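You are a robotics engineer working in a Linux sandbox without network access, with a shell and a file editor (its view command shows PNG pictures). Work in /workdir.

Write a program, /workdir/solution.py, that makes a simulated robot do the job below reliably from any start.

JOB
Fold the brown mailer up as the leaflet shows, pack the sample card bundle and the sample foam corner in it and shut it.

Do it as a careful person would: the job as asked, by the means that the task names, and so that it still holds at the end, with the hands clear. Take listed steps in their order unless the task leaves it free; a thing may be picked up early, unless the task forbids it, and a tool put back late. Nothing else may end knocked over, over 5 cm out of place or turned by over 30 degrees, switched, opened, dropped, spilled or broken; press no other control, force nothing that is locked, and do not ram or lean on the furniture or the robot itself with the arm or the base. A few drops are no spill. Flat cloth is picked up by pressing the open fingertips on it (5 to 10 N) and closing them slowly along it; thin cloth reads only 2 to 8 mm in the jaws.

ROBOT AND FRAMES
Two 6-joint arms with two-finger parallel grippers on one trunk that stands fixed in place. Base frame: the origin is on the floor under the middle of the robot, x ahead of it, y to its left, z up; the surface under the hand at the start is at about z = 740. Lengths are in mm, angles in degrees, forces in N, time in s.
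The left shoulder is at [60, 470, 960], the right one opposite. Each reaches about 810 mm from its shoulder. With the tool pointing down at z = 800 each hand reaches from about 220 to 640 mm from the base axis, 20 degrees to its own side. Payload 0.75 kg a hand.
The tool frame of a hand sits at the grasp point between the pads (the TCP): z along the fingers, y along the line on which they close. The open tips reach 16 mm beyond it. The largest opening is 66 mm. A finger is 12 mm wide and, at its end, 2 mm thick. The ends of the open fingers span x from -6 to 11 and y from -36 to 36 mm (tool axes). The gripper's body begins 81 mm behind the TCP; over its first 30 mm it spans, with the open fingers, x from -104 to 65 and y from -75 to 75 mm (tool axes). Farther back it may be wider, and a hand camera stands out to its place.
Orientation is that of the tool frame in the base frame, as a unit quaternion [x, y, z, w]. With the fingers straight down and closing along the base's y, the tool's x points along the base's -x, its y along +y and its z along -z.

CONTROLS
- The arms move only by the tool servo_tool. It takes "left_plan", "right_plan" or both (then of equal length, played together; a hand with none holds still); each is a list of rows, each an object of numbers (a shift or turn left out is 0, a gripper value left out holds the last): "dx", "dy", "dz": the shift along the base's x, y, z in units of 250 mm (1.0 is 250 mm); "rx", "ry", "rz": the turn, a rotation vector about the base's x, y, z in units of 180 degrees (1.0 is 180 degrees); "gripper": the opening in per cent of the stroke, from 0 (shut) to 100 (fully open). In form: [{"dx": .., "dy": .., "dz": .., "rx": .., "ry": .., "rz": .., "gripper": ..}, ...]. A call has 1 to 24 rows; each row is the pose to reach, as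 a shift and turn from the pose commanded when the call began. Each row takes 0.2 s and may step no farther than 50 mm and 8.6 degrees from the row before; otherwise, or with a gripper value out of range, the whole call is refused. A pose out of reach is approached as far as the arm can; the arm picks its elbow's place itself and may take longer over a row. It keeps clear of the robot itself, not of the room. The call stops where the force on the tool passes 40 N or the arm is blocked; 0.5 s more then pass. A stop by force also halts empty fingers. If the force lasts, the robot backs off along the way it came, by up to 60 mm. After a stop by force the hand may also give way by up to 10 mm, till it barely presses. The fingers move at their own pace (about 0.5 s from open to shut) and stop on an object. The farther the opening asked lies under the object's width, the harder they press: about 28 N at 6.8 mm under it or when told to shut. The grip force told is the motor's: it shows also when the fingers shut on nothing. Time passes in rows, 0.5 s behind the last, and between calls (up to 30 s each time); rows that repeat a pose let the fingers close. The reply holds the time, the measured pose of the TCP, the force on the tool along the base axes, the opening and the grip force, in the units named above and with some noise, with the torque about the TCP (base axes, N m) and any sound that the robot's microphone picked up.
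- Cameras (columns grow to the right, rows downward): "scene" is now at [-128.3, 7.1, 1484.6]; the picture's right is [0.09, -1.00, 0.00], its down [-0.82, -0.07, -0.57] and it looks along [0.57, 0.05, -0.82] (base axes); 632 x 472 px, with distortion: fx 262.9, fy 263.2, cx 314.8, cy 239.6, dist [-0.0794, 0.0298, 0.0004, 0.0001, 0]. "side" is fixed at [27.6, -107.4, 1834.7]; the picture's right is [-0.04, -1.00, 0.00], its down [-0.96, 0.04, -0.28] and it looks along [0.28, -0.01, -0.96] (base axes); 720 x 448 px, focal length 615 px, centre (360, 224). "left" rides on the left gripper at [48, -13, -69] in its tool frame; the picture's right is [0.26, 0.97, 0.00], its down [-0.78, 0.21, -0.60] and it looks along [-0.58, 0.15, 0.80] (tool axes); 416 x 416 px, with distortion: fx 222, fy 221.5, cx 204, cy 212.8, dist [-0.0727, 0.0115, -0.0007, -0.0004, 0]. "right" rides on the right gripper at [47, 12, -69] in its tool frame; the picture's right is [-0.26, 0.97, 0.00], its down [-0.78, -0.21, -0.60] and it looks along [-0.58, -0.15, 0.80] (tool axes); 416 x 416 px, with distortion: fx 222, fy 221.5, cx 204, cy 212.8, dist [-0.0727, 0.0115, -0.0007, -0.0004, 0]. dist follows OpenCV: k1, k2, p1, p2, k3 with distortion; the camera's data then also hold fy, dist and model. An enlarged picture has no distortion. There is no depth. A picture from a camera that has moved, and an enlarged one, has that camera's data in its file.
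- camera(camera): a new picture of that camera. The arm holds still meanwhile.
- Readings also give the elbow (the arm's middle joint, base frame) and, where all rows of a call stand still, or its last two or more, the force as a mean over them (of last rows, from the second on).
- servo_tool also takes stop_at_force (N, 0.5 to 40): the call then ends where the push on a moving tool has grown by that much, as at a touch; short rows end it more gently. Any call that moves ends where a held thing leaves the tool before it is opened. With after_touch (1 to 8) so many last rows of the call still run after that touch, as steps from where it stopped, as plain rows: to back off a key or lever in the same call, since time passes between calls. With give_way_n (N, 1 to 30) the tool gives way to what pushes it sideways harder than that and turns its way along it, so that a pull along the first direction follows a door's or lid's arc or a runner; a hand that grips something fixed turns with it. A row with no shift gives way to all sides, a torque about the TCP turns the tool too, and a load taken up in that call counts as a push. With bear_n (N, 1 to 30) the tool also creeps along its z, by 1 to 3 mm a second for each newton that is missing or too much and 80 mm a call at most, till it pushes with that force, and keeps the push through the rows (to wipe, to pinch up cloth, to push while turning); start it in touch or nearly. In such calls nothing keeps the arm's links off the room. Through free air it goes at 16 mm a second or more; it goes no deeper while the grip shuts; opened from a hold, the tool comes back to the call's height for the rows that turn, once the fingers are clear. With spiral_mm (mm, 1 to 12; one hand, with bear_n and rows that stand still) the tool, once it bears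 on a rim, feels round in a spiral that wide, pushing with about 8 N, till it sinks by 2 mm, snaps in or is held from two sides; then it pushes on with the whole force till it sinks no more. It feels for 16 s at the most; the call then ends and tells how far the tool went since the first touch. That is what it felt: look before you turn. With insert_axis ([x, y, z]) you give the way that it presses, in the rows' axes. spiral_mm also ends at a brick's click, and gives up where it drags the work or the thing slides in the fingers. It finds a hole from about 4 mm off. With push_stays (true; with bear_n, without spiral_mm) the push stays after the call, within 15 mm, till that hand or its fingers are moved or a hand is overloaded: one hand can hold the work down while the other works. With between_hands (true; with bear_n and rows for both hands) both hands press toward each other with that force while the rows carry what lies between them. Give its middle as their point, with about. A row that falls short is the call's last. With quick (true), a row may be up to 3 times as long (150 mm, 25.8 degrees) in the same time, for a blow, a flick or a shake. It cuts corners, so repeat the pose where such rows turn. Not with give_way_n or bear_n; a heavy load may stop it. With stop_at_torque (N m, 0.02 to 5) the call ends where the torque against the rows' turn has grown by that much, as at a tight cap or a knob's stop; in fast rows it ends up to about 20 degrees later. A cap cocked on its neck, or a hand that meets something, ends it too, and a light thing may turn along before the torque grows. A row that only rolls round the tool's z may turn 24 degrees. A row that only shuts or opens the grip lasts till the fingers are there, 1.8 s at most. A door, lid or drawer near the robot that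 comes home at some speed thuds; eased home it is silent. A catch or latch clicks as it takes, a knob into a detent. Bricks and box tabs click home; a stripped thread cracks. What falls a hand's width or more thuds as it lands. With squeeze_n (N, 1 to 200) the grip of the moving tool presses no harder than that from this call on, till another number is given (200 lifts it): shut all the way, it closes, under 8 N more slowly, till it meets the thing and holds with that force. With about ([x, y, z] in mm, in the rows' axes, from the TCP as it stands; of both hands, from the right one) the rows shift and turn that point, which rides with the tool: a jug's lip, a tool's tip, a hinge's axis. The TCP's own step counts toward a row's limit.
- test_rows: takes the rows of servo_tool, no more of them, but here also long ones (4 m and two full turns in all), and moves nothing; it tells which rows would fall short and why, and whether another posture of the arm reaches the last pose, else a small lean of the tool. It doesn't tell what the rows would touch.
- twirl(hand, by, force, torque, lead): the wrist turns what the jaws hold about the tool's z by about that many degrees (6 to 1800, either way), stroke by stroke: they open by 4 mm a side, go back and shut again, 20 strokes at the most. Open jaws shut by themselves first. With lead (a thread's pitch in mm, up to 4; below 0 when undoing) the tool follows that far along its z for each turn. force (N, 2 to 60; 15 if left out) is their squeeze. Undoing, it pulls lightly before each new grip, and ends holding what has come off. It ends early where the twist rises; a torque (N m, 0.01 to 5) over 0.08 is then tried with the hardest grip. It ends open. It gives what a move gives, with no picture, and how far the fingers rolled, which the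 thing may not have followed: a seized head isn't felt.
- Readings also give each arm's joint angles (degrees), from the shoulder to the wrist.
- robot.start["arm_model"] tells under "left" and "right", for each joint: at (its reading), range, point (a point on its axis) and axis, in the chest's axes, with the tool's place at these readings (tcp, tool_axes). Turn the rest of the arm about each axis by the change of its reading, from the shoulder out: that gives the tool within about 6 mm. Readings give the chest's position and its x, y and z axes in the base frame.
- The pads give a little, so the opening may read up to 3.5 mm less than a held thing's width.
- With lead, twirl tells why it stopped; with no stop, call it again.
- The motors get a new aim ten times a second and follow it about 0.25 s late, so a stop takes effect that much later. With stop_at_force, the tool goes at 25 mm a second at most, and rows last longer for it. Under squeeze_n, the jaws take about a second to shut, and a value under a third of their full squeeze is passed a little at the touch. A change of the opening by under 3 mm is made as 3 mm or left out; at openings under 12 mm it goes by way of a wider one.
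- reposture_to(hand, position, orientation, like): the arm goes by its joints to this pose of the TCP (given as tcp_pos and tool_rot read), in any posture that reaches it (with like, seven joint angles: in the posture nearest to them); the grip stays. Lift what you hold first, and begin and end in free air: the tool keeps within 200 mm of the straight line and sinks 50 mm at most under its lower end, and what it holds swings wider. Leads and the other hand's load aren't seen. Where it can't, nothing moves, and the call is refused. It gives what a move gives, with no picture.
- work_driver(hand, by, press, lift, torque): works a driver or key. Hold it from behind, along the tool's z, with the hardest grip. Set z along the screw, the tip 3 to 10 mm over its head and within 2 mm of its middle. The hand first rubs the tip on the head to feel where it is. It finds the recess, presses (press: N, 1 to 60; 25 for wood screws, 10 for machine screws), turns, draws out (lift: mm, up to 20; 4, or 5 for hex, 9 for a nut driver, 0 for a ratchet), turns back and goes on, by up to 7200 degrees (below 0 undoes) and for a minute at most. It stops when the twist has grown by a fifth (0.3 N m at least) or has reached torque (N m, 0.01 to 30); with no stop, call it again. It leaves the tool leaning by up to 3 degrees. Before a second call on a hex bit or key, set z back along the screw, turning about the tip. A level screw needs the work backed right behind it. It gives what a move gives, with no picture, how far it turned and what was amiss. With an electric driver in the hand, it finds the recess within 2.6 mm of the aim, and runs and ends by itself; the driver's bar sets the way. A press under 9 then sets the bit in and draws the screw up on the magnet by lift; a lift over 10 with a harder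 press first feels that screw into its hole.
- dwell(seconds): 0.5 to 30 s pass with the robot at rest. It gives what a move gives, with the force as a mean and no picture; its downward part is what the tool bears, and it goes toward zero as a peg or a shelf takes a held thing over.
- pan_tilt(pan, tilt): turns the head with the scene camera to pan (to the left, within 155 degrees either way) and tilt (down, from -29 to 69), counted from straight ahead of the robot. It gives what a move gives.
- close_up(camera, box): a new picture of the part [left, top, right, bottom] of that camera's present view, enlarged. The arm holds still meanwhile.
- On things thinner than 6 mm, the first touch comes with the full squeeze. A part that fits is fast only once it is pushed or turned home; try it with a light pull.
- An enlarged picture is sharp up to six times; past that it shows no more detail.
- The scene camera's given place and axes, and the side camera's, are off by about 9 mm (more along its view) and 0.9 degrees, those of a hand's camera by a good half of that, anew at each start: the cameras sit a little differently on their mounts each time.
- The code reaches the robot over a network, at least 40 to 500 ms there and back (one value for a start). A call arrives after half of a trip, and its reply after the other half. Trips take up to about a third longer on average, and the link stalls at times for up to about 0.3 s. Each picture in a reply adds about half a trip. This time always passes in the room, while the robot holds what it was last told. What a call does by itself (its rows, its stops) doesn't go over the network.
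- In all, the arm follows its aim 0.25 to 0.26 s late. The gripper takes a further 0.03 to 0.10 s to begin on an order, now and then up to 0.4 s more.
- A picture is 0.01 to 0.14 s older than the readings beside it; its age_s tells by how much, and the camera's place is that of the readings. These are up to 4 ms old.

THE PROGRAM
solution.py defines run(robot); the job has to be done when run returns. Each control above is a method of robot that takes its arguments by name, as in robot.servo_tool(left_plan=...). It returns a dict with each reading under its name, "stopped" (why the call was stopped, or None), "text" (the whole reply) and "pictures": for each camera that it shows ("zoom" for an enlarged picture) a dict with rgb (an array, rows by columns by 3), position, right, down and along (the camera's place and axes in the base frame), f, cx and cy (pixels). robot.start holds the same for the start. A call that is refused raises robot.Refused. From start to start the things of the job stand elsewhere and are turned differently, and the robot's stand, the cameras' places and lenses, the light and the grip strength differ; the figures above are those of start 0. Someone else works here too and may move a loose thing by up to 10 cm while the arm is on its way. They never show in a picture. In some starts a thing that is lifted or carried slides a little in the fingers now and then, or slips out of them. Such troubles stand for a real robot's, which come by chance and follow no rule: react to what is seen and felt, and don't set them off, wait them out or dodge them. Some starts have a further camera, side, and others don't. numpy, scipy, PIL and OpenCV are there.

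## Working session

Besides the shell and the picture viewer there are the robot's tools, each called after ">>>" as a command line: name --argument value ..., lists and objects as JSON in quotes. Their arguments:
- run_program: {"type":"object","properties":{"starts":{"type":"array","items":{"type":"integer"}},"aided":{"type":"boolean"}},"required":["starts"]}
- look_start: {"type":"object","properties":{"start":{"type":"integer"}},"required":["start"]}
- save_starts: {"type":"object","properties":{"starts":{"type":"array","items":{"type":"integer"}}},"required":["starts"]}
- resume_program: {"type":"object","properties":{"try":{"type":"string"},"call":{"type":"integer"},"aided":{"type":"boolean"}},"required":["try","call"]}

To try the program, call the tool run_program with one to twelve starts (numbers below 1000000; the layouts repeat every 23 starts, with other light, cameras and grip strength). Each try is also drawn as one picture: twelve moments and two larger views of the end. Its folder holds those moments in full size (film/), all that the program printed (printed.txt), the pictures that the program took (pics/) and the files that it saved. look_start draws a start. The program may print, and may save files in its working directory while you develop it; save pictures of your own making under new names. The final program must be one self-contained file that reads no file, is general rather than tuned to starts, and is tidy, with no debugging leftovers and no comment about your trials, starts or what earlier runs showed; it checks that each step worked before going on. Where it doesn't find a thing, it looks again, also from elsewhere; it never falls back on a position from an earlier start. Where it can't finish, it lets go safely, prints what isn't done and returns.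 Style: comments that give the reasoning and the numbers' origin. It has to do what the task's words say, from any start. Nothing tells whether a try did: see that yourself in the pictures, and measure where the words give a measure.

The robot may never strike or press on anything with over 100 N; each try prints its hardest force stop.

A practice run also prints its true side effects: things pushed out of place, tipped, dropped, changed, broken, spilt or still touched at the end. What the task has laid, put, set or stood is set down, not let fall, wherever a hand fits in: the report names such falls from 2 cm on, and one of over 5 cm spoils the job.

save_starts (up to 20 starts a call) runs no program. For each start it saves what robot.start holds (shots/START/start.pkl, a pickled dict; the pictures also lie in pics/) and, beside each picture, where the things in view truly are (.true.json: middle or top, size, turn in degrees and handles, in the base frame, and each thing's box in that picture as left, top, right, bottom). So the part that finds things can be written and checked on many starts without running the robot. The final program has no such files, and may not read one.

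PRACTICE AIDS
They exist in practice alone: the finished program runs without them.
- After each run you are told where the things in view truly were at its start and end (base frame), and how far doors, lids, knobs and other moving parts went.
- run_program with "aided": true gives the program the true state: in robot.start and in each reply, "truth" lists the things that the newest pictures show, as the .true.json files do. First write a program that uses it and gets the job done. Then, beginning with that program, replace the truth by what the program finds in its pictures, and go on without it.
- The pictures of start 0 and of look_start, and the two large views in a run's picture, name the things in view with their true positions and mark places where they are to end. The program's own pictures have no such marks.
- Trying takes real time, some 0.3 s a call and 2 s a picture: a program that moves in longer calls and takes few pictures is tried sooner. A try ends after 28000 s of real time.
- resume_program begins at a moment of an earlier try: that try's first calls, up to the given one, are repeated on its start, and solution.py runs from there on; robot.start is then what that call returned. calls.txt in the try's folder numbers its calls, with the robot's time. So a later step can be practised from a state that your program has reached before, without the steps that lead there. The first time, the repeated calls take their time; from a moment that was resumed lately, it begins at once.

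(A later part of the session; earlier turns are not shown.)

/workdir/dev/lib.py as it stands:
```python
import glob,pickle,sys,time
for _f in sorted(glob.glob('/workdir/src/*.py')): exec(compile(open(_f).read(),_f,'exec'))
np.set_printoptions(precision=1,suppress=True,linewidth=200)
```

```bash
cd /workdir; cat src/h_fold.py; cat dev/devjob.py
```

```text
# ---------------------------------------------------------------- folding
LEVEL = -1.8


class Folder(Hands):
    def drag_points(self, goal):
        """For each hand a flat spot of the blank that it reaches well, here and at the goal, far from the other."""
        spots = [(x * SIDE[hand], y) for hand in HANDS for x, y, crease in (
            (70, -15, None), (125, -15, f'{hand} outer'), (195, 0, f'{hand} inner'), (115, 85, 'back'), (60, 88, 'back'),
            (55, 170, 'back'), (60, -88, 'front')) if abs(self.mailer.folds.get(crease, 0)) < 5]

        def ease(hand, spot):
            places = [m.world([*spot, 0]) for m in (self.mailer, goal)]
            return min(min(p[0] - 265, 560 - np.linalg.norm((p - self.arm[hand].points[0])[:2]) + 60, 30) for p in places)

        def apart(a, b):
            return min((m.world([*a, 0]) - m.world([*b, 0]))[1] for m in (self.mailer, goal))

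        return max(((a, b) for a in spots for b in spots if apart(a, b) > 140),
                   key=lambda ab: min(ease('left', ab[0]), ease('right', ab[1])) + 0.05 * min(apart(*ab), 260))

    def drag(self, goal):
        """Slides the mailer toward a place with a fingertip of each hand."""
        turn = wrap(goal.yaw - self.mailer.yaw)
        part = min(1, 40 / max(abs(turn), 1))
        start, change = np.array([self.mailer.x, self.mailer.y, self.mailer.yaw]), np.array([goal.x - self.mailer.x, goal.y - self.mailer.y, turn]) * part
        stations = [Mailer(*(start + change * k)) for k in np.linspace(0, 1, 5)]
        spots = dict(zip(HANDS, self.drag_points(stations[-1])))
        upright = self.mailer.folds['back'] > 30
        R = {hand: aim([0.1, 0.45 * SIDE[hand], -1], [0, -SIDE[hand], 0] if upright else [-1, 0, 0]) for hand in HANDS}

        def at(hand, mailer, height, push=(0, 0, 0)):
            return Way(mailer.world([*spots[hand], height]) - R[hand] @ TIP, R[hand], 0, push)

        self.swing(**{hand: at(hand, stations[0], 110) for hand in HANDS})
        self.move({hand: [at(hand, stations[0], 16)] for hand in HANDS})
        for hand in HANDS:
            self.press(hand, at(hand, stations[0], 5, -13 * UP))
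        ways = {}
        for hand in HANDS:
            along = at(hand, stations[-1], 0).p - at(hand, stations[0], 0).p
            along = along / max(np.linalg.norm(along), 15)
            ways[hand] = [at(hand, m, 5, 3 * along - 13 * UP) for m in stations[1:]]
        longest = max(np.linalg.norm(ways[hand][-1].p - at(hand, stations[0], 5).p) for hand in HANDS)
        fine = np.linspace(0, 1, 2 + int(longest / 9))[1:]
        self.move({hand: [at(hand, Mailer(*(start + change * k)), 5, ways[hand][0].push) for k in fine] for hand in HANDS}, free=False)
        for hand in HANDS:
            self.shift(hand, 15 * UP, step=6, free=False)
        self.move({hand: [at(hand, stations[-1], 110)] for hand in HANDS})
        self.rest(*HANDS)
        self.mailer = Mailer(*(start + change), self.mailer.folds)

    def grip_at(self, crease, outward, camera):
        """Poses with one fingertip at a crease and the hand tilted away from the other finger."""
        crease, outward = np.array([*crease, 4.0]), np.array([*outward, 0.0])

        def grip(tilt, opening, width=None, inset=0, lift=0, force=0):
            R = rot(np.cross(outward, UP), tilt) @ aim(-UP, camera)
            return self.way(crease - inset * outward + lift * UP, R, opening, finger(R, -outward, width or opening), -force * UP)

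        return grip

    def first_lift(self, hand, grip, inset, width, tilt=54, level=-2.3, force=17):
        self.swing(**{hand: grip(level, OPEN, inset=inset, lift=110)})
        self.settle(hand, grip(level, OPEN, inset=inset, lift=12))
        self.press(hand, grip(level, OPEN, inset=inset, force=force))
        self.touch(hand, *[grip(level, w, inset=i, force=force) for w, i in zip(np.linspace(OPEN, width, 4)[1:], np.linspace(inset, -1, 4)[1:])])
        self.note('bitten %.0f T%s' % (self.reply[hand + '_grip_force'], self.reply[hand + '_wrist_torque']))
        if self.touch(hand, grip(tilt, width, inset=-1, force=force), turn=4):
            self.note('tilted %.0f' % self.reply[hand + '_grip_force'])
            self.touch(hand, grip(tilt / 2, width, inset=-1, force=force), turn=5)
        self.touch(hand, grip(tilt / 2, OPEN, inset=1, force=12))
        self.touch(hand, grip(tilt / 2, OPEN, inset=1, lift=5))
        self.go(hand, grip(tilt / 2, OPEN, lift=110))

    def side_way(self, hand, u, z, lean, opening, outer=False, Y=-12, push=(0, 0, 0), lift=0):
        """A pose for a side wall: the inner (or outer) fingertip u mm out from the middle, the hand leaning outward."""
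        s = SIDE[hand]
        R = aim([-s * np.tan(np.radians(lean)), 0.08, -1], [0, 1, 0])
        return self.way([s * u, Y, z], R, opening, finger(R, [s if outer else -s, 0, 0], opening), push)

    def raise_side(self, hand):
        def at(radius, angle, opening=OPEN):
            return self.side_way(hand, HALF_X + radius * np.cos(np.radians(angle)), radius * np.sin(np.radians(angle)), 44, opening, True, Y=0)

        self.swing(**{hand: at(175, 31, 40)})
        self.go(hand, at(145, 8, 40))
        self.touch(hand, at(138, 2, 40), at(79, 3, 40), step=9)
        self.note('under')
        for part in ((at(70, 15, 40), at(58, 28, 46)), (at(52, 45, 60),), (at(52, 62), at(54, 76))):
            self.touch(hand, *part, step=6)
            self.note('raised')
        self.touch(hand, at(60, 50), at(110, 28), step=14)
        self.go(hand, at(175, 36), at(205, 46))

    def roll_side(self, hand):
        s = SIDE[hand]

        def at(u, z, lean, opening, force=0):
            R = aim([-s * np.tan(np.radians(lean)), 0.47, -1], [0, -1, 0])
            return self.way([s * u, -4, z], R, opening, finger(R, [-s, 0, 0], opening), -force * UP)

        self.swing(**{hand: at(200, 170, 1, OPEN)})
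        self.go(hand, at(200, 76, 1, OPEN))
        for part in (((160, 85, 3, 66), (107, 92, 7, 66)), ((90, 88, 10, 66), (74, 81, 10, 66)), ((63, 72, 10, 66), (60, 60, 10, 66), (60, 58, 10, 44)),
                     ((61, 51, 8, 39), (66, 46, 5, 33)), ((74, 42, 2, 24), (80, 42, 0, 17)), ((86, 44, 0, 6, 2),)):
            self.touch(hand, *[at(*p) for p in part], step=5, turn=3)
            self.note('roll %d' % part[-1][0])

    def seat_side(self, hand):
        s = SIDE[hand]
        middle = s * self.where(hand)[0]
        first = self.mailer.axes.T @ self.arm[hand].pose()[1]
        fingers = unit([s * 0.42, 0.5, -1])
        span = np.array([s * 11.0, 42, 0.42 * 11 + 0.5 * 42])
        last = aim(fingers, s * np.cross(fingers, span))
        width = np.linalg.norm(span)

        def at(part, z, opening=width, gap=0, out=0, down=0):
            R = spin(part * turn_between(first, last)) @ first
            # The corner of the inner fingertip that is nearest to the wall stays on the wall's face.
            corner = TIP + [6 * np.clip(4 * s * R[0, 0], -1, 1), s * opening / 2, 0]
            return self.way([s * (middle - 4.5 - gap), -12, z], R, opening, corner, [s * out, 0, -down])

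        self.touch(hand, at(0, 46, 14, 2), at(0, 46, 40, 2), at(0.2, 46, 66, 2), step=8)
        self.note('opened')
        self.touch(hand, at(0.6, 46, 66, 2), at(1, 46, 66, 2), turn=6)
        self.note('turned')
        self.touch(hand, at(1, 46, 66, out=5), at(1, 44, out=5), step=3)
        self.note('landed')
        self.touch(hand, at(1, 42, out=3, down=12))
        self.note('pressed')
        top = TIP + [0, -s * width / 2, 0]
        point = self.where(hand, top)
        for tilt, inward, force in ((0, 4, 22), (3, 9, 29), (7, 10, 32), (11, 10, 32), (15, 10, 32)):
            self.touch(hand, self.way(point - [s * 1, 0, 2], rot([0, -s, 0], tilt) @ last, width, top, [-s * inward, 0, -force]), turn=2)
            self.note('tilt %d' % tilt)
        self.shift(hand, [-6 * s, 0, 12], step=6, free=False)
        self.note('off')
        self.shift(hand, [-25 * s, -15, 70])

    def lift_back(self):
        grip = self.grip_at((-108, 53), (0, 1), [-1, 0, 0])
        hand, level, force, width = 'left', -2.8, 18, 51
        self.swing(left=grip(level, OPEN, lift=60))
        self.settle(hand, grip(level, OPEN, lift=12))
        self.press(hand, grip(level, OPEN, force=force))
        self.touch(hand, *[grip(level, width, force=force)] * 2, steady=True)
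        self.touch(hand, grip(54, width, force=force), turn=6, step=10)
        self.touch(hand, grip(27, width, force=force), turn=5)
        self.touch(hand, grip(27, 62, inset=-3, force=12), grip(27, 62, inset=-3, lift=8))
        self.go(hand, grip(27, 62, inset=20, lift=110))

    def fold_back(self):
        def at(angle, radius, back, X=-56, force=0):
            a = np.radians(angle)
            return self.way([X, HALF_Y + radius * np.cos(a), 1.5 + radius * np.sin(a)], aim(-np.array(back), -UP), 0,
                            push=force * np.array([0, -np.sin(a), np.cos(a)]))

        low, flat, steep = (-0.75, 0.38, 0.55), (-0.85, 0.45, 0.28), (-0.65, 0.55, 0.52)
        self.swing(left=at(29, 220, low, -150))
        self.go('left', at(8, 190, low, -115))
        self.touch('left', at(8.3, 177, low, -66), step=10)
        self.touch('left', at(20, 172, flat), at(35, 168, flat), at(52, 150, flat, force=1), at(62, 110, flat, force=1),
                   at(70, 68, flat, -50, 2), step=12)
        self.touch('left', at(85, 55, flat, -48, 3), at(100, 52, (-0.75, 0.5, 0.42), -46, 4), at(114, 50, steep, -45, 6), at(128, 50, steep, -45, 10))
        self.note('over')
        self.touch('left', at(110, 51, steep, -45), at(85, 55, steep), at(52, 60, steep), step=12)
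        self.go('left', at(45, 150, steep, -200))

    def raise_front(self, hand):
        grip = self.grip_at((SIDE[hand] * 48, -HALF_Y), (0, -1), [SIDE[hand], 0, 0])
        self.swing(**{hand: grip(LEVEL, OPEN, inset=3, lift=110)})
        self.settle(hand, grip(LEVEL, OPEN, inset=3, lift=35))
        self.press(hand, grip(LEVEL, OPEN, inset=3, force=10))
        self.touch(hand, *[grip(LEVEL, w, inset=3, force=10) for w in (58, 50, 40, 30, 20, 12)])
        self.note('shut %.0f' % self.reply[hand + '_grip_force'])
        self.touch(hand, grip(15, 12, inset=3, force=10))
        self.touch(hand, grip(0, 60, inset=6, lift=8), step=10)
        self.go(hand, grip(0, 60, inset=6, lift=100))

    def overfold_front(self, hand):
        s = SIDE[hand]
        R = aim([-0.1 * s, 0.28, -1], [s, 0, 0])

        def at(angle, radius=50, force=0):
            a = np.radians(angle)
            return self.way([35 * s, -HALF_Y - radius * np.cos(a), 1.5 + radius * np.sin(a)], R, 0, push=force * np.array([0, np.sin(a), np.cos(a)]))

        self.swing(**{hand: at(60, 140)})
        self.go(hand, at(38, 95), at(15, 78))
        self.touch(hand, at(20, 58), at(40, 42, 1), at(70, 42, 1), at(100, 47, 3), at(130, force=5), step=8)
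        self.note('130')
        self.touch(hand, at(143, force=13), at(154, force=24), step=3)
        self.note('152')
        self.touch(hand, at(140), at(110), at(80), at(60), step=14)
        self.go(hand, at(70, 140))

    def fold_front_ear(self, hand):
        """Sweeps the ear round with the inner face of one finger, low down, until it lies against the wall."""
        s = SIDE[hand]

        def at(angle, radius=40, z=10, opening=34):
            a, roll = np.radians([angle, np.clip(angle, -30, 90)])
            ahead = np.array([-s * np.sin(roll), np.cos(roll), 0])
            lean = np.interp(angle, [45, 95, 150], [-0.14, 0, 0.42])
            R = aim([0, -lean, -1], [s * np.cos(roll), np.sin(roll), 0])
            return self.way([s * (90 + radius * np.cos(a)), radius * np.sin(a) - HALF_Y, z], R, opening, finger(R, -ahead, opening))

        self.swing(**{hand: at(-62, 42, 110, 50)})
        self.go(hand, at(-62, 42, 14, 50), step=20)
        self.touch(hand, *[at(a) for a in (-30, 0, 30, 60)], step=7, turn=7)
        self.note('60')
        self.touch(hand, *[at(a) for a in (90, 115, 140)], step=7, turn=7)
        self.note('140')
        self.touch(hand, at(160, 42), at(182, 42))
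        self.note('174')
        self.touch(hand, at(145), at(115), at(90), at(65), step=12, turn=8)
        self.go(hand, at(65, 40, 110))

    def fold_back_ear(self, hand):
        s = SIDE[hand]

        def at(angle, radius=42, up=18, lift=0):
            lean = np.interp(angle, [90, 160], [0, 1])
            R = aim([-s * (0.8 - 0.45 * lean), 0.12 * lean, -1], [s, 0, 0])
            return self.way(self.mailer.but({f'{hand} back ear': angle}).on(f'{hand} back ear', s * (90 + radius), HALF_Y + up) + lift * UP, R, 0)

        def point(X, Y, z):
            return self.way([s * X, Y, z], aim([-s * 0.8, 0, -1], [s, 0, 0]), 0)

        self.swing(**{hand: point(230, 92, 110)})
        self.go(hand, point(175, 92, 14))
        self.touch(hand, point(134, 90, 10), step=10)
        self.touch(hand, *[at(a, 44, 12) for a in (0, 25, 50)])
        self.note('50')
        self.touch(hand, *[at(a) for a in (75, 100, 125)])
        self.note('125')
        self.touch(hand, at(150))
        self.note('150')
        self.touch(hand, at(115), at(90), at(60, 50), step=12, turn=8)
        self.go(hand, at(45, 75, lift=85))

    def clamp_ear(self, hand):
        """Grips a back ear and presses it down on the base: that stands the back wall upright and pins the mailer."""
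        s, ear = SIDE[hand], f'{hand} back ear'
        now = self.mailer.folds['back']

        def at(wall, opening, lift=0, force=0):
            point = self.mailer.but({'back': wall, ear: 90}).on(ear, s * 123, HALF_Y + 22)
            R = aim([0, np.interp(wall, [55, 90], [0.05, 0.27]), -1], [0, 1, 0])
            return self.way(point + lift * UP, R, opening, push=-force * UP)

        self.swing(**{hand: at(now, 50, 90)})
        self.go(hand, at(now, 50), step=20)
        self.touch(hand, at(now, 0), at(now, 0), at(now, 0), steady=True)
        self.note('gripped')
        self.touch(hand, *[at(wall, 0, force=force) for wall, force in zip(np.linspace(now, 92, 4)[1:], (3, 6, 14))])
        self.note('clamped')
from lib import *
import os
SHORT={'front wall':'front','back wall':'back','lid':'lid','tuck flap':'flap'}
for _h in HANDS: SHORT.update({_h+' outer wall':_h+' outer',_h+' wall top':_h+' top',_h+' inner wall':_h+' inner',_h+' front ear':_h+' front ear',_h+' back ear':_h+' back ear',_h+' lid wing':_h+' wing'})
def tfolds(truth): return {SHORT[t['name'][13:]]:t['now'] for t in truth or [] if 'now' in t}
def tpose(truth):
    for t in truth or []:
        if t['name']=='brown mailer': return t['centre'][:2]+[t['yaw'],t['tilt']]
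    return []
def ab(n): return ''.join(w[0] for w in n.split()) if ' ' in n else n
def fs(f,lim=1.5): return ' '.join('%s=%.0f'%(ab(k),v) for k,v in sorted(f.items()) if abs(v)>lim)
class Rec:
    def __init__(s,robot): s.robot=robot; s.start=robot.start; s.log=[]; s.n=0; s.truth=None; s.job=None; s.tag=''; s.Refused=robot.Refused
    def __getattr__(s,name):
        f=getattr(s.robot,name)
        def call(**kw):
            r=f(**kw); s.n+=1
            if r.get('stopped'): print('STOP',s.n,r['stopped'])
            if 'sound' in r.get('text','').lower() or 'click' in r.get('text','').lower(): print('HEARD',s.n,[l for l in r['text'].split('\n') if 'sound' in l.lower() or 'click' in l.lower()])
            for c,p in (r.get('pictures') or {}).items():
                if name not in('camera','close_up'): continue
                s.truth=r.get('truth'); p=dict(p); p['truth']=s.truth; p['tag']=s.tag; p['n']=s.n; p['state']={k:v for k,v in s.job.reply.items() if k not in('pictures','text','truth','arm_model')}
                j=s.job; p['scene_error']=j.scene_error; p['mailer']=j.mailer and (j.mailer.x,j.mailer.y,j.mailer.yaw,dict(j.mailer.folds)); p['errors']={h:j.arm[h].errors for h in HANDS}
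                s.log.append((kw.get('camera')+('_zoom' if c=='zoom' else ''),p))
            return r
        return call
def begin(robot,cls,ck=None):
    rec=Rec(robot)
    if ck:
        d=pickle.load(open(ck,'rb')); j=object.__new__(cls); j.__dict__.update(d['job']); j.robot=rec; rec.n=d['n']; j.reply=d['reply']; [a.__dict__.setdefault('synced',True) for a in j.arm.values()]
    else: j=cls(rec)
    rec.job=j; return j
def check(j,name):
    if getattr(j,'dry',0): return
    d={k:v for k,v in j.__dict__.items() if k not in('robot','reply','play','move')}
    pickle.dump(dict(job=d,n=j.robot.n,reply={k:v for k,v in j.reply.items() if k!='pictures'}),open('ck_%s.pkl'%name,'wb')); print('CK',name,j.robot.n)
def end(j): pickle.dump(j.robot.log,open('log.pkl','wb'))
def peek(j,tag,P=None,rad=150):
    j.robot.tag=tag
    if P is None: v=j.mailer_view(j.mailer)
    else: v=j.close_up(j.mailer.world(np.array(P)+rad*np.array([[1,0,0],[-1,0,0],[0,1,0],[0,-1,0]])))
    j.robot.tag=''; f=tfolds(j.robot.truth); print(tag,'|',fs(f),tpose(j.robot.truth)); return v,f
def tip(j,h,t=TIP): p,R=j.arm[h].pose(); return j.mailer.local(p+R@t)
def rep(j,h,tag='',t=TIP):
    a=j.arm[h]; p,R=a.pose(a.wanted); print(tag,h[0],'want',j.mailer.local(p+R@t),'at',tip(j,h,t),'F',a.force@j.mailer.axes)
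def at(j,P,R,g=None,t=TIP,F=(0,0,0)):
    R=j.mailer.axes@R; return Way(j.mailer.world(P)-R@t,R,g,j.mailer.axes@F)
class Dry:
    start=None; Refused=Exception
    def dwell(s,**k): return s.job.reply
def dry(j):
    def play(commands,**o):
        for h,p in commands.items():
            a=j.arm[h]; a.command=p[-1][0]; a.q=a.command+a.lag(a.command,0)
            for q,g in p:
                if g is not None: a.opening=a.width=g
            P,R=a.pose(); z=min((P+R@(TIP+[0,s*a.opening/2,0]))[2] for s in(-1,1)); a.force=np.array([0,0,3*max(0,2-z)])
        return True
    for a in j.arm.values(): a.lag_terms=a.lag_terms*0; a.learn=lambda k:0; a.lead=lambda q,p:0*q
    j.play=play; j.close_up=lambda *a,**k:None; j.picture=lambda *a,**k:None; j.mailer_view=lambda *a,**k:None
    j.fit_mailer=lambda v,g,*a,**k:(g,300,1.0); j.robot.robot.job=j; j.dry=True
_begin=begin
def begin(robot,cls,ck=None):
    if isinstance(robot,Dry) and not ck:
        robot.start=pickle.load(open('/workdir/shots/12/start.pkl','rb')); j=_begin(robot,cls); j.mailer=Mailer(*eval(os.environ.get('M','387,130,-88')))
        for h,a in j.arm.items(): a.q=a.wanted=a.command=a.solve(REST[h],DOWN,a.q); a.synced=True
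        j.prepare=lambda:None
    else: j=_begin(robot,cls,ck)
    if isinstance(robot,Dry): dry(j)
    return j

def trace(j):
    move=j.move; j.robot.moves=[]
    def wrapped(ways,**o):
        q0={h:j.arm[h].q for h in ways}; ok=move(ways,**o)
        for h in ways:
            a=j.arm[h]; p,R,pts,ax=a.chain(a.q)
            j.robot.moves.append(dict(h=h,q=a.q,q0=q0[h],qc=a.command,want=a.wanted,s=a.heading,g=a.load(a.q),F=a.force,T=np.array(j.reply.get(h+'_wrist_torque',[0,0,0])),free=o.get('free',True),J=np.r_[np.cross(ax,p-pts).T,ax.T],R=R,tag=j.robot.tag,n=j.robot.n))
        return ok
    j.move=wrapped
def end(j):
    pickle.dump(j.robot.log,open('log.pkl','wb')); pickle.dump(j.robot.__dict__.get('moves',[]),open('moves.pkl','wb'))
def tf(j,n=None,P=(0,-60,30),r=110):
    j.close_up(j.mailer.world(np.array(P)+r*np.array([[1,0,0],[-1,0,0],[0,1,0],[0,-1,0]]))); f=tfolds(j.robot.truth)
    return f.get(n,np.nan) if n else fs(f)
def hover(j,h,w,tol=0.8):
    a=j.arm[h]; off=np.zeros(3)
    for k in range(4):
        j.move({h:[Way(w.p+off,w.R,w.opening)]},free=k==0); e=w.p-a.pose()[0]
        if np.abs(e[:2]).max()<tol: break
        off=off+e*[1,1,0]
    return j.mailer.axes.T@off
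def relook(j,tag='look'):
    v,f=peek(j,tag); j.mailer=j.fit_mailer(v,j.mailer.but(f))[0]
def wait(j,s): j.take(j.robot.dwell(seconds=s))
def note(j,tag):
    j.robot.tag=tag; j.close_up(j.mailer.world(np.array([[230,0,0],[-230,0,0],[0,200,100],[0,-120,0]]))); j.robot.tag=''
    if getattr(j,'dry',0): return
    s=' '.join('%s%s w%.0f F%s'%(h[0],np.round(j.where(h)).astype(int).tolist(),j.arm[h].width,np.round(j.arm[h].force@j.mailer.axes).astype(int).tolist()) for h in HANDS if j.where(h)[2]<170).replace(', ',',')
    print(' ',tag,s,'|',fs(tfolds(j.robot.truth)),str(tpose(j.robot.truth)).replace('.0','').replace(' ',''))
Hands.note=note
def relook(j,tag='look',dryf=None):
    if getattr(j,'dry',0): j.mailer=j.mailer.but(dryf); return
    j.robot.tag=tag; v=j.mailer_view(j.mailer); j.robot.tag=''; f=tfolds(j.robot.truth); m,c,s=j.fit_mailer(v,j.mailer.but(f),slack=14); j.mailer=m
    print(tag,'|',fs(f),tpose(j.robot.truth),'fit %.0f %.0f %.1f n%d %.2f'%(m.x,m.y,m.yaw,c,s))
def fold(j,**f):
    j.mailer=j.mailer.but({k.replace('_',' '):v for k,v in f.items()})

def need(j,name,lo,hi=999):
    if getattr(j,'dry',0): return
    v=tfolds(j.robot.truth).get(name)
    if v is not None and not lo<=v<=hi: raise Failed('%s=%.0f'%(name,v))

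def resync(j):
    if getattr(j,'dry',0):
        for a in j.arm.values(): a.synced=True
        return
    L=pickle.load(open('/workdir/runs/051_start12/ck_ri.pkl','rb'))['job']['arm']
    for h in HANDS: j.arm[h].lag_terms=L[h].lag_terms; j.arm[h].lag_doubt=L[h].lag_doubt; j.reposture(h,REST[h],DOWN)
```

```bash
cd /workdir; cat src/d_arm.py
```

```text
# ---------------------------------------------------------------- the arms
JOINTS = [0, 1, 3, 4, 5, 6]          # the third of the seven readings is a fixed joint
OPEN = 66.0
TIP = np.array([2.5, 0.0, 16.0])     # middle between the finger ends, in the tool frame
# The soft joints: degrees of give for each N m, and the usual size of three causes of lag with how much they vary:
# a constant, a sag for each N m of gravity, and friction (which at the shoulder grows with the load).
GIVE = np.radians([0.75, 0.26, 0.27, 0.7, 0.55, 0.7])
USUAL_LAG = np.radians([[0, 0, 0.25], [0.35, 0.09, 0.6], [0, 0.19, 0.55], [0, 0.4, 0.23], [0, 0.3, 0.25], [0, 0, 0.38]])
LAG_SPREAD = np.radians([0.3, 0.05, 0.12])
LAG_NOISE = np.radians(0.25)


class Way:
    """A pose of the TCP to pass through, the opening (None keeps it) and the force to exert there."""

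    def __init__(self, p, R, opening=None, push=(0, 0, 0)):
        self.p, self.R, self.opening, self.push = np.asarray(p, float), R, opening, np.asarray(push, float)


class Arm:
    """One arm's kinematics, the errors of its readings, and how its soft joints lag behind their command."""

    def __init__(self, hand, start):
        model, chest = start['arm_model'][hand], np.array(start['chest position']) - TABLE
        self.hand = hand
        self.rest = np.radians(np.array(model['at'])[JOINTS])
        self.limits = np.radians(np.array(model['range'])[JOINTS])
        self.points = np.array(model['point'])[JOINTS] + chest
        self.axes = np.array([unit(a) for a in np.array(model['axis'])[JOINTS]])
        self.tcp = np.array(model['tcp']) + chest
        self.tool = Rotation.from_matrix(np.array(model['tool_axes']).T).as_matrix()
        self.errors = np.zeros(18)       # joint zeros; shift and turn of the arm's foot; the same of its camera
        self.lag_terms, self.lag_doubt = USUAL_LAG.copy(), np.array([np.diag(LAG_SPREAD ** 2)] * 6)
        self.read(start)
        self.wanted, self.command, self.heading = self.q, self.q, np.zeros(6)
        self.opening, self.push, self.synced = OPEN, np.zeros(3), False
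        self.trim = np.zeros(3)          # a local correction of the aim

    def read(self, reply):
        self.q = np.radians(np.array(reply[self.hand + '_joint angles'])[JOINTS])
        self.force = np.array(reply[self.hand + '_force'])
        self.width = reply[self.hand + '_gripper_width']

    def chain(self, q):
        """TCP, tool axes, joint places and joint axes as the robot itself reckons them."""
        R, t, points, axes = np.eye(3), np.zeros(3), [], []
        for point, axis, angle in zip(self.points, self.axes, q - self.rest):
            points.append(R @ point + t)
            axes.append(R @ axis)
            Q = spin(axis * angle)
            R, t = R @ Q, t + R @ (point - Q @ point)
        return R @ self.tcp + t, R @ self.tool, np.array(points), np.array(axes)

    def pose(self, q=None, errors=None):
        """The true TCP and tool axes at these joint readings."""
        errors = self.errors if errors is None else errors
        p, R = self.chain((self.q if q is None else q) + errors[:6])[:2]
        Q = spin(errors[9:12])
        return self.points[1] + errors[6:9] + Q @ (p - self.points[1]), Q @ R

    def solve(self, p, R, q, limited=True):
        """Joint readings near q for a true pose, or None where it is out of reach."""
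        for _ in range(40):
            p1, R1 = self.pose(q)
            miss = np.r_[p - p1, 200 * turn_between(R1, R)]      # 200 mm: from the wrist to the TCP
            if np.abs(miss).max() < 0.05:
                return q if not limited or ((q > self.limits[:, 0]) & (q < self.limits[:, 1])).all() else None
            tcp, _, points, axes = self.chain(q + self.errors[:6])
            J = np.r_[np.cross(axes, tcp - points).T, 200 * axes.T]
            step = np.linalg.solve(J.T @ J + 4 * np.eye(6), J.T @ miss)
            q = q + step * min(1, 0.4 / np.abs(step).max())
        return None

    def posture(self, p, R):
        """The one posture used for a pose: elbow up and wrist bent downward, so no move crosses a straight wrist."""
        away = p - self.points[0]
        waist = np.arctan2(away[1], away[0]) * np.sign(self.axes[0, 2])
        q = self.solve(p, R, np.r_[waist, np.radians([10, 100, 0, 70, 0])], limited=False)
        if q is None:
            return None
        if wrap(q[4], 2 * np.pi) < 0:
            q = q * [1, 1, 1, 1, -1, 1] + [0, 0, 0, np.pi, 0, np.pi]
        return self.solve(p, R, wrap(q, 2 * np.pi))

    def load(self, q):
        """Gravity's torque on the joints, from rough link masses (kg); only its change with posture matters."""
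        p, R, points, axes = self.chain(q)
        masses = ((0.8, 1, 0.3 * points[1] + 0.7 * points[2]), (0.55, 2, 0.4 * points[2] + 0.6 * points[3]),
                  (0.4, 3, 0.4 * points[3] + 0.6 * points[4]), (0.85, 5, p - 110 * R[:, 2]))
        torque = np.zeros(6)
        for mass, last, centre in masses:
            torque[:last + 1] += mass * (axes * np.cross(centre - points, [0, 0, -0.00981])).sum(1)[:last + 1]
        return torque

    def lag_causes(self, q, heading):
        load = self.load(q)
        return np.c_[np.ones(6), load, -heading * np.array([1, 0.08 + 0.142 * abs(load[1]), 1, 1, 1, 1])]

    def lag(self, q, heading):
        """Reading minus command in free air, for joints that last moved in the given senses."""
        return (self.lag_terms * self.lag_causes(q, heading)).sum(1)

    def learn(self, joints):
        """Refines the lag terms of these joints with the lag now read (a Kalman update)."""
        causes, surprise = self.lag_causes(self.q, self.heading), self.q - self.command - self.lag(self.q, self.heading)
        for k in np.flatnonzero(joints):
            gain = self.lag_doubt[k] @ causes[k] / (causes[k] @ self.lag_doubt[k] @ causes[k] + LAG_NOISE ** 2)
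            self.lag_terms[k] += gain * np.clip(surprise[k], -3 * LAG_NOISE, 3 * LAG_NOISE)
            self.lag_doubt[k] -= np.outer(gain, causes[k] @ self.lag_doubt[k])

    def lead(self, q, push):
        """How far the joints must be commanded beyond q for the fingertips to exert a force."""
        p, R, points, axes = self.chain(q)
        return GIVE * (np.cross(axes, p + R @ TIP - points) @ push) / 1000


def between(pose0, pose1, step, turn, least=1):
    """Evenly spaced poses after pose0 up to pose1, at most step mm and turn degrees apart."""
    (p0, R0), (p1, R1) = pose0, pose1
    v = turn_between(R0, R1)
    n = int(max(1, least, np.ceil(np.linalg.norm(p1 - p0) / step), np.ceil(np.degrees(np.linalg.norm(v)) / turn)))
    return [(p0 + (p1 - p0) * i / n, spin(v * i / n) @ R0) for i in range(1, n + 1)]


class Arms:
    """Moves both arms along true poses; each joint is commanded ahead by its sag and friction."""

    def __init__(self, robot):
        self.robot = robot
        self.arm = {hand: Arm(hand, robot.start) for hand in HANDS}
        self.reply = robot.start

    def take(self, reply):
        self.reply = reply
        for arm in self.arm.values():
            arm.read(reply)
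        return reply

    def reposture(self, hand, p, R):
        """Goes to a pose as the robot reads it; after this the command is known in absolute terms."""
        arm = self.arm[hand]
        self.take(self.robot.reposture_to(hand=hand, position=(p + TABLE).tolist(),
                                          orientation=Rotation.from_matrix(R).as_quat().tolist()))
        errors, arm.errors = arm.errors, np.zeros(18)
        arm.command, arm.wanted = arm.solve(p, R, arm.q), arm.q
        arm.errors, arm.synced = errors, True
        if arm.command is None:
            raise Failed(f'the {hand} arm does not reach its resting place')

    def rows(self, commands):
        """Rows for the first commands, as many as one call takes, and how many commands are done after each."""
        plans, done = {hand: [] for hand in commands}, []
        begin = last = {hand: self.arm[hand].chain(self.arm[hand].command)[:2] for hand in commands}
        for i in range(max(map(len, commands.values()))):
            now = {hand: path[min(i, len(path) - 1)] for hand, path in commands.items()}
            poses = {hand: self.arm[hand].chain(q)[:2] for hand, (q, _) in now.items()}
            steps = {hand: between(last[hand], poses[hand], 49, 8.5) for hand in commands}
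            count = max(map(len, steps.values()))
            if len(done) + count > 24:
                break
            for hand, (p0, R0) in begin.items():
                for p, R in steps[hand] + steps[hand][-1:] * (count - len(steps[hand])):
                    values = np.r_[(p - p0) / 250, turn_between(R0, R) / np.pi]
                    plans[hand].append(dict(zip(('dx', 'dy', 'dz', 'rx', 'ry', 'rz'), values.tolist())))
                    if now[hand][1] is not None:
                        plans[hand][-1]['gripper'] = float(100 * now[hand][1] / OPEN)
            done += [i] * (count - 1) + [i + 1]
            last = poses
        return {hand + '_plan': plan for hand, plan in plans.items()}, done

    def play(self, commands, carrying=False, **options):
        """Sends lists of (joint command, opening); returns False if the robot was stopped on the way."""
        moving = list(commands)
        while True:
            plans, done = self.rows(commands)
            stopped = self.take(self.robot.servo_tool(**plans, **options))['stopped']
            row = re.search(r'row (\d+)', stopped or '')
            count = max(1, done[min(int(row[1]), len(done)) - 1] if row else done[-1])
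            for hand, path in commands.items():
                arm = self.arm[hand]
                arm.command = path[:count][-1][0]
                arm.opening = next((g for _, g in path[:count][::-1] if g is not None), arm.opening)
            if not stopped and count >= max(map(len, commands.values())):
                return True
            commands = {hand: path[count:] or path[-1:] for hand, path in commands.items()}
            if not stopped:
                continue
            # A stop resets the commands of both arms, so a hand that holds still has to take up its push again.
            still = {hand: [(arm.command, None)] * 2 for hand, arm in self.arm.items() if hand not in moving}
            for arm in self.arm.values():
                arm.command, arm.synced = arm.q - arm.lag(arm.q, 0), False
            commands |= still
            # A panel that slides along the fingers is also reported as a lost load; that is no reason to stop.
            if carrying or 'left the tool' not in stopped:
                for hand in moving:
                    self.arm[hand].wanted, self.arm[hand].push = self.arm[hand].q, np.zeros(3)
                if still:
                    self.play(still)
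                return False

    def move(self, ways, step=40, turn=7, free=True, steady=False, **options):
        """Moves hands through lists of Ways, in rows of step mm and turn degrees; free says that nothing is touched."""
        commands, ends = {}, {}
        for hand, way in ways.items():
            arm, commands[hand] = self.arm[hand], []
            q, heading, push, run = arm.wanted, arm.heading, arm.push, np.zeros(6)
            last, goal = arm.pose(q), q + arm.lead(q, push)
            for point in way:
                p, next_push = point.p + arm.trim, point.push
                # A push grows by 4 N a row at most, so that the lagging arm lands softly.
                poses = between(last, (p, point.R), step, turn, np.ceil(np.abs(next_push - push).max() / 4))
                for pose, force in zip(poses, np.linspace(push, next_push, len(poses) + 1)[1:]):
                    q = arm.solve(*pose, q)
                    if q is None:
                        raise Failed(f'the {hand} arm does not reach {np.round(pose[0] + TABLE)}')
                    change = q + arm.lead(q, force) - goal
                    goal = goal + change
                    heading = heading if steady else np.clip(heading + change / np.radians(0.08), -1, 1)
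                    run = np.where(run * change >= 0, run, 0) + change
                    commands[hand].append((goal - arm.lag(q, heading), point.opening))
                last, push = (p, point.R), next_push
            ends[hand] = q, heading, push, run
        if not self.play(commands, **options):
            return False
        for hand, (q, heading, push, run) in ends.items():
            arm = self.arm[hand]
            arm.wanted, arm.heading, arm.push = q, heading, push
            if free and arm.synced and not push.any():
                # Only a joint that has run clear of its sticking range tells anything about its lag.
                arm.learn(np.abs(run) > np.radians(0.7))
        return True
```

```bash
cd /workdir; cat src/c_vision.py src/e_find.py src/f_cell.py
```

```text
# ---------------------------------------------------------------- pictures
class View:
    """A picture with its camera, and maps of how brown and how bright it is and of where the robot is."""

    def __init__(self, picture):
        self.data = picture
        self.position = picture['position'] - TABLE
        self.axes = Rotation.from_matrix(np.c_[picture['right'], picture['down'], picture['along']]).as_matrix()
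        self.rgb = cv2.GaussianBlur(picture['rgb'].astype(np.float32), (0, 0), 0.7)
        self.size = np.array(self.rgb.shape[1::-1])
        self.bright = self.rgb.sum(2)
        self.brown = (self.rgb[..., 0] - self.rgb[..., 2]) / (self.bright + 60)
        # The robot is black or dark grey; the opening spares the board's thin dark edges.
        dark = (self.bright < 130) | ((self.bright < 260) & (np.ptp(self.rgb, axis=2) < 0.04 * self.bright + 3))
        kernel = np.ones((5, 5), np.uint8)
        self.robot = cv2.dilate(cv2.morphologyEx(dark.astype(np.uint8), cv2.MORPH_OPEN, kernel), kernel).astype(np.float32)

    def moved(self, change):
        """The same picture with its camera shifted by change[:3] and turned by change[3:]."""
        return self.at(self.position + change[:3], spin(change[3:]) @ self.axes)

    def at(self, position, axes):
        view = object.__new__(View)
        view.__dict__.update(self.__dict__, position=position, axes=axes)
        return view

    def project(self, points):
        d = (np.asarray(points, float) - self.position) @ self.axes
        depth = np.maximum(d[..., 2], 0.4 * np.linalg.norm(d, axis=-1))     # keeps what is behind out of the picture
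        x, y = d[..., 0] / depth, d[..., 1] / depth
        if 'dist' in self.data:
            k1, k2, p1, p2, k3 = self.data['dist']
            r2 = x * x + y * y
            gain = 1 + r2 * (k1 + r2 * (k2 + r2 * k3))
            x, y = (x * gain + 2 * p1 * x * y + p2 * (r2 + 2 * x * x),
                    y * gain + 2 * p2 * x * y + p1 * (r2 + 2 * y * y))
        f = self.data['f']
        return np.stack([self.data['cx'] + f * x, self.data['cy'] + self.data.get('fy', f) * y], -1)

    def inside(self, pixels):
        return ((pixels > 2) & (pixels < self.size - 3)).all(-1)


def sample(image, pixels):
    pixels = pixels.astype(np.float32)
    return cv2.remap(image, pixels[..., 0], pixels[..., 1], cv2.INTER_LINEAR, borderMode=cv2.BORDER_REPLICATE)


def make_edges(spacing=4.0):
    """Points along all panel edges: panel number, place in the flat blank, outward direction, is it a cut edge."""
    rows = []
    for number, panel in enumerate(PANELS.values()):
        corners = panel['outline']
        sense = np.sign(cv2.contourArea(corners.astype(np.float32), True))
        for i, (a, b) in enumerate(zip(corners, np.roll(corners, -1, 0))):
            along, count = unit(b - a), max(1, int(np.linalg.norm(b - a) / spacing))
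            for part in (np.arange(count) + 0.5) / count:
                rows.append([number, *(a + part * (b - a)), BOARD / 2, sense * along[1], -sense * along[0], 0, i in panel['cut']])
    rows = np.array(rows, float)
    return rows[:, 0].astype(int), rows[:, 1:4], rows[:, 4:7], rows[:, 7] > 0


EDGE_PANEL, EDGE_PLACE, EDGE_OUTWARD, EDGE_CUT = make_edges()


def edge_points(mailer, eye):
    """The edge points in the room, on the face of the board that is turned to the eye, and their directions."""
    placed = list(mailer.placed().values())
    R = np.array([p[0] for p in placed])[EDGE_PANEL]
    points = np.einsum('nij,nj->ni', R, EDGE_PLACE) + np.array([p[1] for p in placed])[EDGE_PANEL]
    normal = R[:, :, 2] * np.sign(((eye - points) * R[:, :, 2]).sum(1))[:, None]
    return points + normal * BOARD / 2, np.einsum('nij,nj->ni', R, EDGE_OUTWARD), normal


def first_hit(mailer, eye, points):
    """For the rays from the eye through the points: the first panel met (or -1), and how far beyond the point."""
    rays = points - eye
    nearest, panel_hit = np.full(len(points), np.inf), np.full(len(points), -1)
    for number, (name, (R, t)) in enumerate(mailer.placed().items()):
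        origin, d = (eye - t) @ R, rays @ R
        reach = (BOARD / 2 - origin[2]) / np.where(np.abs(d[:, 2]) < 1e-9, 1e-9, d[:, 2])
        x, y = (origin[:2] + reach[:, None] * d[:, :2]).T[..., None]
        a = PANELS[name]['outline']
        b = np.roll(a, -1, 0)
        crossing = ((a[:, 1] > y) != (b[:, 1] > y)) & (x < a[:, 0] + (y - a[:, 1]) * (b[:, 0] - a[:, 0]) / (b[:, 1] - a[:, 1] + 1e-9))
        hit = (crossing.sum(1) % 2 == 1) & (reach > 0) & (reach < nearest)
        nearest[hit], panel_hit[hit] = reach[hit], number
    return panel_hit, (nearest - 1) * np.linalg.norm(rays, axis=1)


def seen_edges(view, mailer):
    """The edge points that the view should show: numbers, pixels, outward picture directions, is it the outline."""
    points, outward, normal = edge_points(mailer, view.position)
    pixels = view.project(points)
    along = view.project(points + np.cross(normal, outward)) - pixels
    across = np.c_[along[:, 1], -along[:, 0]] / (np.linalg.norm(along, axis=1, keepdims=True) + 1e-9)
    across *= np.sign(((view.project(points + outward) - pixels) * across).sum(1))[:, None]
    ray = points - view.position
    ray /= np.linalg.norm(ray, axis=1, keepdims=True)
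    aside = across @ view.axes[:, :2].T
    front, depth = first_hit(mailer, view.position, points - 2 * outward)
    visible = view.inside(pixels) & ((front == EDGE_PANEL) | (depth > -3)) & (np.abs((ray * normal).sum(1)) > 0.06)
    behind = first_hit(mailer, view.position, points + 5 * aside)[0]
    chosen = np.flatnonzero(visible & (np.linalg.norm(along, axis=1) > 0.05))
    return chosen, pixels[chosen], across[chosen], behind[chosen] < 0


def find_outline(view, pixels, across, reach):
    """Looks across the expected outline, up to reach pixels, for the step from brown to not brown."""
    steps = np.arange(-reach - 1.5, reach + 1.6, 0.5)
    line = pixels[:, None] + across[:, None] * steps[:, None]
    brown = sample(view.brown, line)
    free = (sample(view.robot, line) < 0.1) & view.inside(line)
    fall, steps = (brown[:, :-6] - brown[:, 6:]) * free[:, 3:-3], steps[3:-3]
    best = (np.minimum(fall, 0.25) * (1 - 0.3 * np.abs(steps) / reach) + 0.1 * fall).argmax(1).clip(2, len(steps) - 3)
    near = np.take_along_axis(fall, best[:, None] + np.arange(-2, 3), 1)
    weight = near.clip(0) ** 4 + 1e-12
    offset = steps[best] + 0.5 * weight @ np.arange(-2, 3) / weight.sum(1)
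    found = (near[:, 2] > 0.07) & (near[:, 0] > 0) & (near[:, 4] > 0)
    return pixels + across * offset[:, None], found, free[:, len(steps) // 2 + 3]


def fit_outline(scene, spread, reaches):
    """Fits parameters so that the model's outline lies on the pictured one.

    scene(parameters) gives the view and the mailer; spread is how far each parameter may be expected to be from
    zero. Returns the parameters, their information matrix, the number of outline points that agree, and their share.
    """
    spread = np.asarray(spread, float)
    x, prior = np.zeros(len(spread)), np.diag(spread ** -2)
    for reach in reaches:
        view, mailer = scene(x)
        chosen, pixels, across, outline = seen_edges(view, mailer)
        if outline.sum() < 10:
            return x, prior, 0, 0.0
        target, found, free = find_outline(view, pixels[outline], across[outline], reach)
        chosen, target, across = chosen[outline][found], target[found], across[outline][found]

        def misses(parameters):
            v, m = scene(parameters)
            return ((v.project(edge_points(m, v.position)[0][chosen]) - target) * across).sum(1)

        miss = misses(x)
        slope = np.stack([(misses(x + d) - miss) / d.sum() for d in np.diag(spread / 100)], 1)
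        step = np.zeros(len(x))
        for k in range(5):
            # Cauchy weights with a shrinking scale: stray matches count less and less.
            scale = max(reach / (2 + 2 * k), 0.6)
            weight = 0.25 / (scale ** 2 + (miss + slope @ step) ** 2)
            information = slope.T @ (slope * weight[:, None]) + prior
            step = -np.linalg.solve(information, slope.T @ (weight * miss) + prior @ x)
        x = x + step
    agree = int((np.abs(miss + slope @ step) < 1.5).sum())
    return x, information, agree, agree / max(free.sum(), agree, 1)


# ---------------------------------------------------------------- finding things
def table_map(view, image, xs, ys, height=0.0):
    """An image of the view laid out on a level plane: rows follow xs, columns follow ys."""
    grid = np.stack([*np.meshgrid(xs, ys, indexing='ij'), np.full((len(xs), len(ys)), height)], -1)
    pixels = view.project(grid)
    return sample(image, pixels) * (view.inside(pixels) if image.ndim == 2 else view.inside(pixels)[..., None])


def search_blank(view):
    """Coarse place of the flat blank: its shape is slid and turned over a map of brown (+1) and table (-1)."""
    cell, half = 4.0, 76
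    xs, ys = np.arange(-200, 1000, cell), np.arange(-750, 750, cell)
    evidence = np.clip((view.brown - 0.02) / 0.05, -1, 1) * (1 - view.robot)
    evidence = table_map(view, evidence.astype(np.float32), xs, ys)
    evidence[(xs < 200) | (xs > 720)] = 0            # the robot's deck hides the near part; the wall is beyond
    best = (-np.inf, None)
    for yaw in range(-180, 180, 4):
        shape = np.zeros((2 * half + 1, 2 * half + 1), np.float32)
        for panel in PANELS.values():
            corners = panel['outline'] @ yawed(yaw)[:2, :2].T / cell + half
            cv2.fillPoly(shape, [np.round(corners[:, ::-1]).astype(np.int32)], 1.0)
        _, score, _, (column, row) = cv2.minMaxLoc(cv2.matchTemplate(evidence, shape, cv2.TM_CCORR))
        if score > best[0]:
            best = (score, Mailer(xs[row + half], ys[column + half], yaw))
    return best[1]


def finger_corner(side, width):
    """The corner of a finger end that stands out farthest in the hand's picture, in the tool frame."""
    return np.array([6.5, side * (width / 2 + 0.9), 17.3])


def find_finger_corner(view, guess, side):
    """The outermost point of the black finger near the expected pixel."""
    (x, y), half = np.round(guess).astype(int), 36
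    patch = cv2.resize(view.bright[y - half:y + half, x - half:x + half], None, fx=4, fy=4)
    dark = (patch < 0.45 * np.percentile(patch, [5, 75]).sum()).astype(np.uint8)
    count, labels, stats, _ = cv2.connectedComponentsWithStats(dark)
    if count < 2:
        return guess
    rows, columns = np.nonzero(labels == 1 + stats[1:, cv2.CC_STAT_AREA].argmax())
    i = (-rows - side * 0.5 * columns).argmax()
    return (np.array([columns[i], rows[i]]) + 0.5) / 4 - 0.5 + [x - half, y - half]


# ---------------------------------------------------------------- the work cell
DOWN = aim([0, 0, -1], [-1, 0, 0])
REST = {'left': np.array([300.0, 400, 210]), 'right': np.array([300.0, -400, 210])}
# Hand poses for calibrating: lean of the fingers forward and inward, turn about the vertical, distance of the camera.
# None leans straight away from the shoulder, where the wrist would be singular.
SURVEY = ((0.0, 0.0, -20, 290), (0.5, -0.2, -50, 230), (0.3, -0.3, -100, 250), (0.0, 0.0, -90, 210), (-0.25, 0.3, -70, 280),
          (-0.3, 0.6, 10, 270), (-0.4, 0.6, 60, 230), (0.1, 0.2, 100, 260), (0.0, 0.2, 40, 220), (0.2, 0.1, -10, 240))


class Cell(Arms):
    """The arms together with the cameras and what is known of the mailer."""

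    def __init__(self, robot):
        super().__init__(robot)
        self.overview = View(robot.start['pictures']['scene'])
        self.scene_error = np.zeros(6)
        self.mailer = None

    def picture(self, camera):
        return View(self.robot.camera(camera=camera)['pictures'][camera])

    def close_up(self, points):
        """An enlarged scene picture that holds the given points."""
        pixels = self.overview.moved(self.scene_error).project(points)
        size = self.overview.size
        half = np.minimum(size / 2, size * max(((np.ptp(pixels, axis=0) / 2 + 8) / size).max(), 1 / 12))
        middle = np.clip((pixels.min(0) + pixels.max(0)) / 2, half, size - half)
        box = [int(v) for v in (*(middle - half), *(middle + half))]
        return View(self.robot.close_up(camera='scene', box=box)['pictures']['zoom']).moved(self.scene_error)

    def mailer_view(self, mailer):
        return self.close_up(edge_points(mailer, self.overview.position)[0])

    def fit_mailer(self, view, guess, folds=None, slack=10.0):
        """Fits the place, and the creases in folds (name: expected error in degrees), to a view."""
        folds = folds or {}

        def changed(x):
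            return Mailer(guess.x + x[0], guess.y + x[1], guess.yaw + x[2],
                          guess.folds | {name: guess.folds[name] + d for name, d in zip(folds, x[3:])})

        scale = view.data['f'] / np.linalg.norm(view.position - guess.world([0, 0, 0]))     # pixels per mm
        reaches = [max(4, round(slack * scale * k)) for k in (2, 2, 1.2, 0.7)] + [4, 4]
        x, _, count, share = fit_outline(lambda x: (view, changed(x)), [slack, slack, slack / 3, *folds.values()], reaches)
        return changed(x), count, share

    def find_blank(self):
        guess = search_blank(self.picture('scene').moved(self.scene_error))
        view = self.mailer_view(guess)
        blank = self.fit_mailer(view, guess)[0]
        _, _, count, share = self.fit_camera(view, blank)
        return (blank, view) if count > 120 and share > 0.6 else (None, None)

    @staticmethod
    def fit_camera(view, blank):
        return fit_outline(lambda x: (view.moved(x), blank), [12] * 3 + [0.02] * 3, (30, 30, 20, 12, 8, 5, 4))

    def survey_poses(self, hand, blank):
        """Hand poses from which the hand's camera looks at the blank."""
        s = -SIDE[hand]
        for forward, inward, yaw, distance in SURVEY:
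            R = aim([forward, -s * inward, -1], yawed(s * yaw) @ [-1, 0, 0])
            target = np.array([min(blank.x + 40, 390), blank.y + s * 50, 0])
            p = target - R @ (distance * unit([-0.58, 0.15 * s, 0.8]) + [48, -13 * s, -69])
            # Stay above the deck's edge, short of the leaflet and within easy reach.
            yield np.array([np.clip(p[0], 250, 370), s * np.clip(s * p[1], -20, 400), max(p[2], 115)]), R

    def survey(self, hand, blank):
        """Pictures of the blank from many postures; each gives the true pose of the camera relative to the blank."""
        arm, fixes, corners = self.arm[hand], [], []
        for p, R in self.survey_poses(hand, blank):
            if arm.solve(p, R, arm.wanted) is None:
                continue
            self.move({hand: [Way(p, R, OPEN)]}, step=48, turn=8)
            view = self.picture(hand)
            p, R = arm.pose()
            mount = view.at((view.position - p) @ R, R.T @ view.axes)
            corners.append([find_finger_corner(view, mount.project(finger_corner(side, arm.width)), side) for side in (-1, 1)])
            x, information, count, share = fit_outline(lambda x: (view.moved(x), blank), [20] * 3 + [0.06] * 3,
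                                                       (35, 35, 30, 20, 12, 8, 5, 4))
            if count > 60 and share > 0.6:
                # Play in the joints adds about 0.5 mm and 0.1 degrees to the fit's own uncertainty.
                doubt = np.linalg.inv(information) + np.diag([0.5] * 3 + [0.002] * 3) ** 2
                fixes.append((arm.q, view.moved(x), np.linalg.cholesky(np.linalg.inv(doubt)).T))
        self.move({hand: [Way(REST[hand], DOWN, OPEN)]}, step=48, turn=8)
        return fixes, mount, np.median(corners, 0), arm.width

    def calibrate(self):
        """Finds the errors of both arms and of the scene camera, with the flat blank as the gauge."""
        blank, view = self.find_blank()
        if blank is None:
            return False
        for arm in self.arm.values():
            arm.errors = np.zeros(18)
        surveys = {hand: self.survey(hand, blank) for hand in HANDS}
        again = self.find_blank()[0]
        if (again is None or np.hypot(again.x - blank.x, again.y - blank.y) > 2 or abs(wrap(again.yaw - blank.yaw)) > 1
                or min(len(s[0]) for s in surveys.values()) < 5):
            return False
        # Expected sizes: joint zeros, the arm's foot, the camera's mount; then the blank's place and the table's height.
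        sizes = np.r_[np.radians([1, 1, 1, 2.5, 2.5, 2.5]), [4] * 3, np.radians([0.3] * 3), [4] * 3, np.radians([0.35] * 3)]
        sizes = np.r_[sizes, sizes, 20, 20, 10, 0.03]

        def misses(x):
            out, pivot, Q = [x / sizes], blank.world([0, 0, 0]), spin([0, 0, x[39]])
            for hand, errors in zip(HANDS, (x[:18], x[18:36])):
                fixes, mount, corners, width = surveys[hand]
                mount = mount.moved(errors[12:])
                out.append((mount.project([finger_corner(side, width) for side in (-1, 1)]) - corners).ravel() / 0.8)
                for q, seen, weight in fixes:
                    p, R = self.arm[hand].pose(q, errors)
                    position = pivot + x[36:39] + Q @ (seen.position - pivot)
                    out.append(weight @ np.r_[p + R @ mount.position - position, turn_between(Q @ seen.axes, R @ mount.axes)])
            return np.concatenate(out)

        x = least_squares(misses, np.zeros(40), x_scale=sizes, loss='soft_l1', f_scale=2).x
        for hand, errors in zip(HANDS, (x[:18], x[18:36])):
            errors[8] -= x[38]
            self.arm[hand].errors, self.arm[hand].mount = errors, surveys[hand][1].moved(errors[12:])
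        self.mailer = Mailer(blank.x + x[36], blank.y + x[37], blank.yaw + np.degrees(x[39]))
        change = self.fit_camera(view, self.mailer)[0]
        self.scene_error = np.r_[self.scene_error[:3] + change[:3],
                                 turn_between(np.eye(3), spin(change[3:]) @ spin(self.scene_error[3:]))]
        return True

    def prepare(self):
        for hand in HANDS:
            self.reposture(hand, REST[hand], DOWN)
        if not any(self.calibrate() for _ in range(3)):
            raise Failed('the flat mailer was not found')
```

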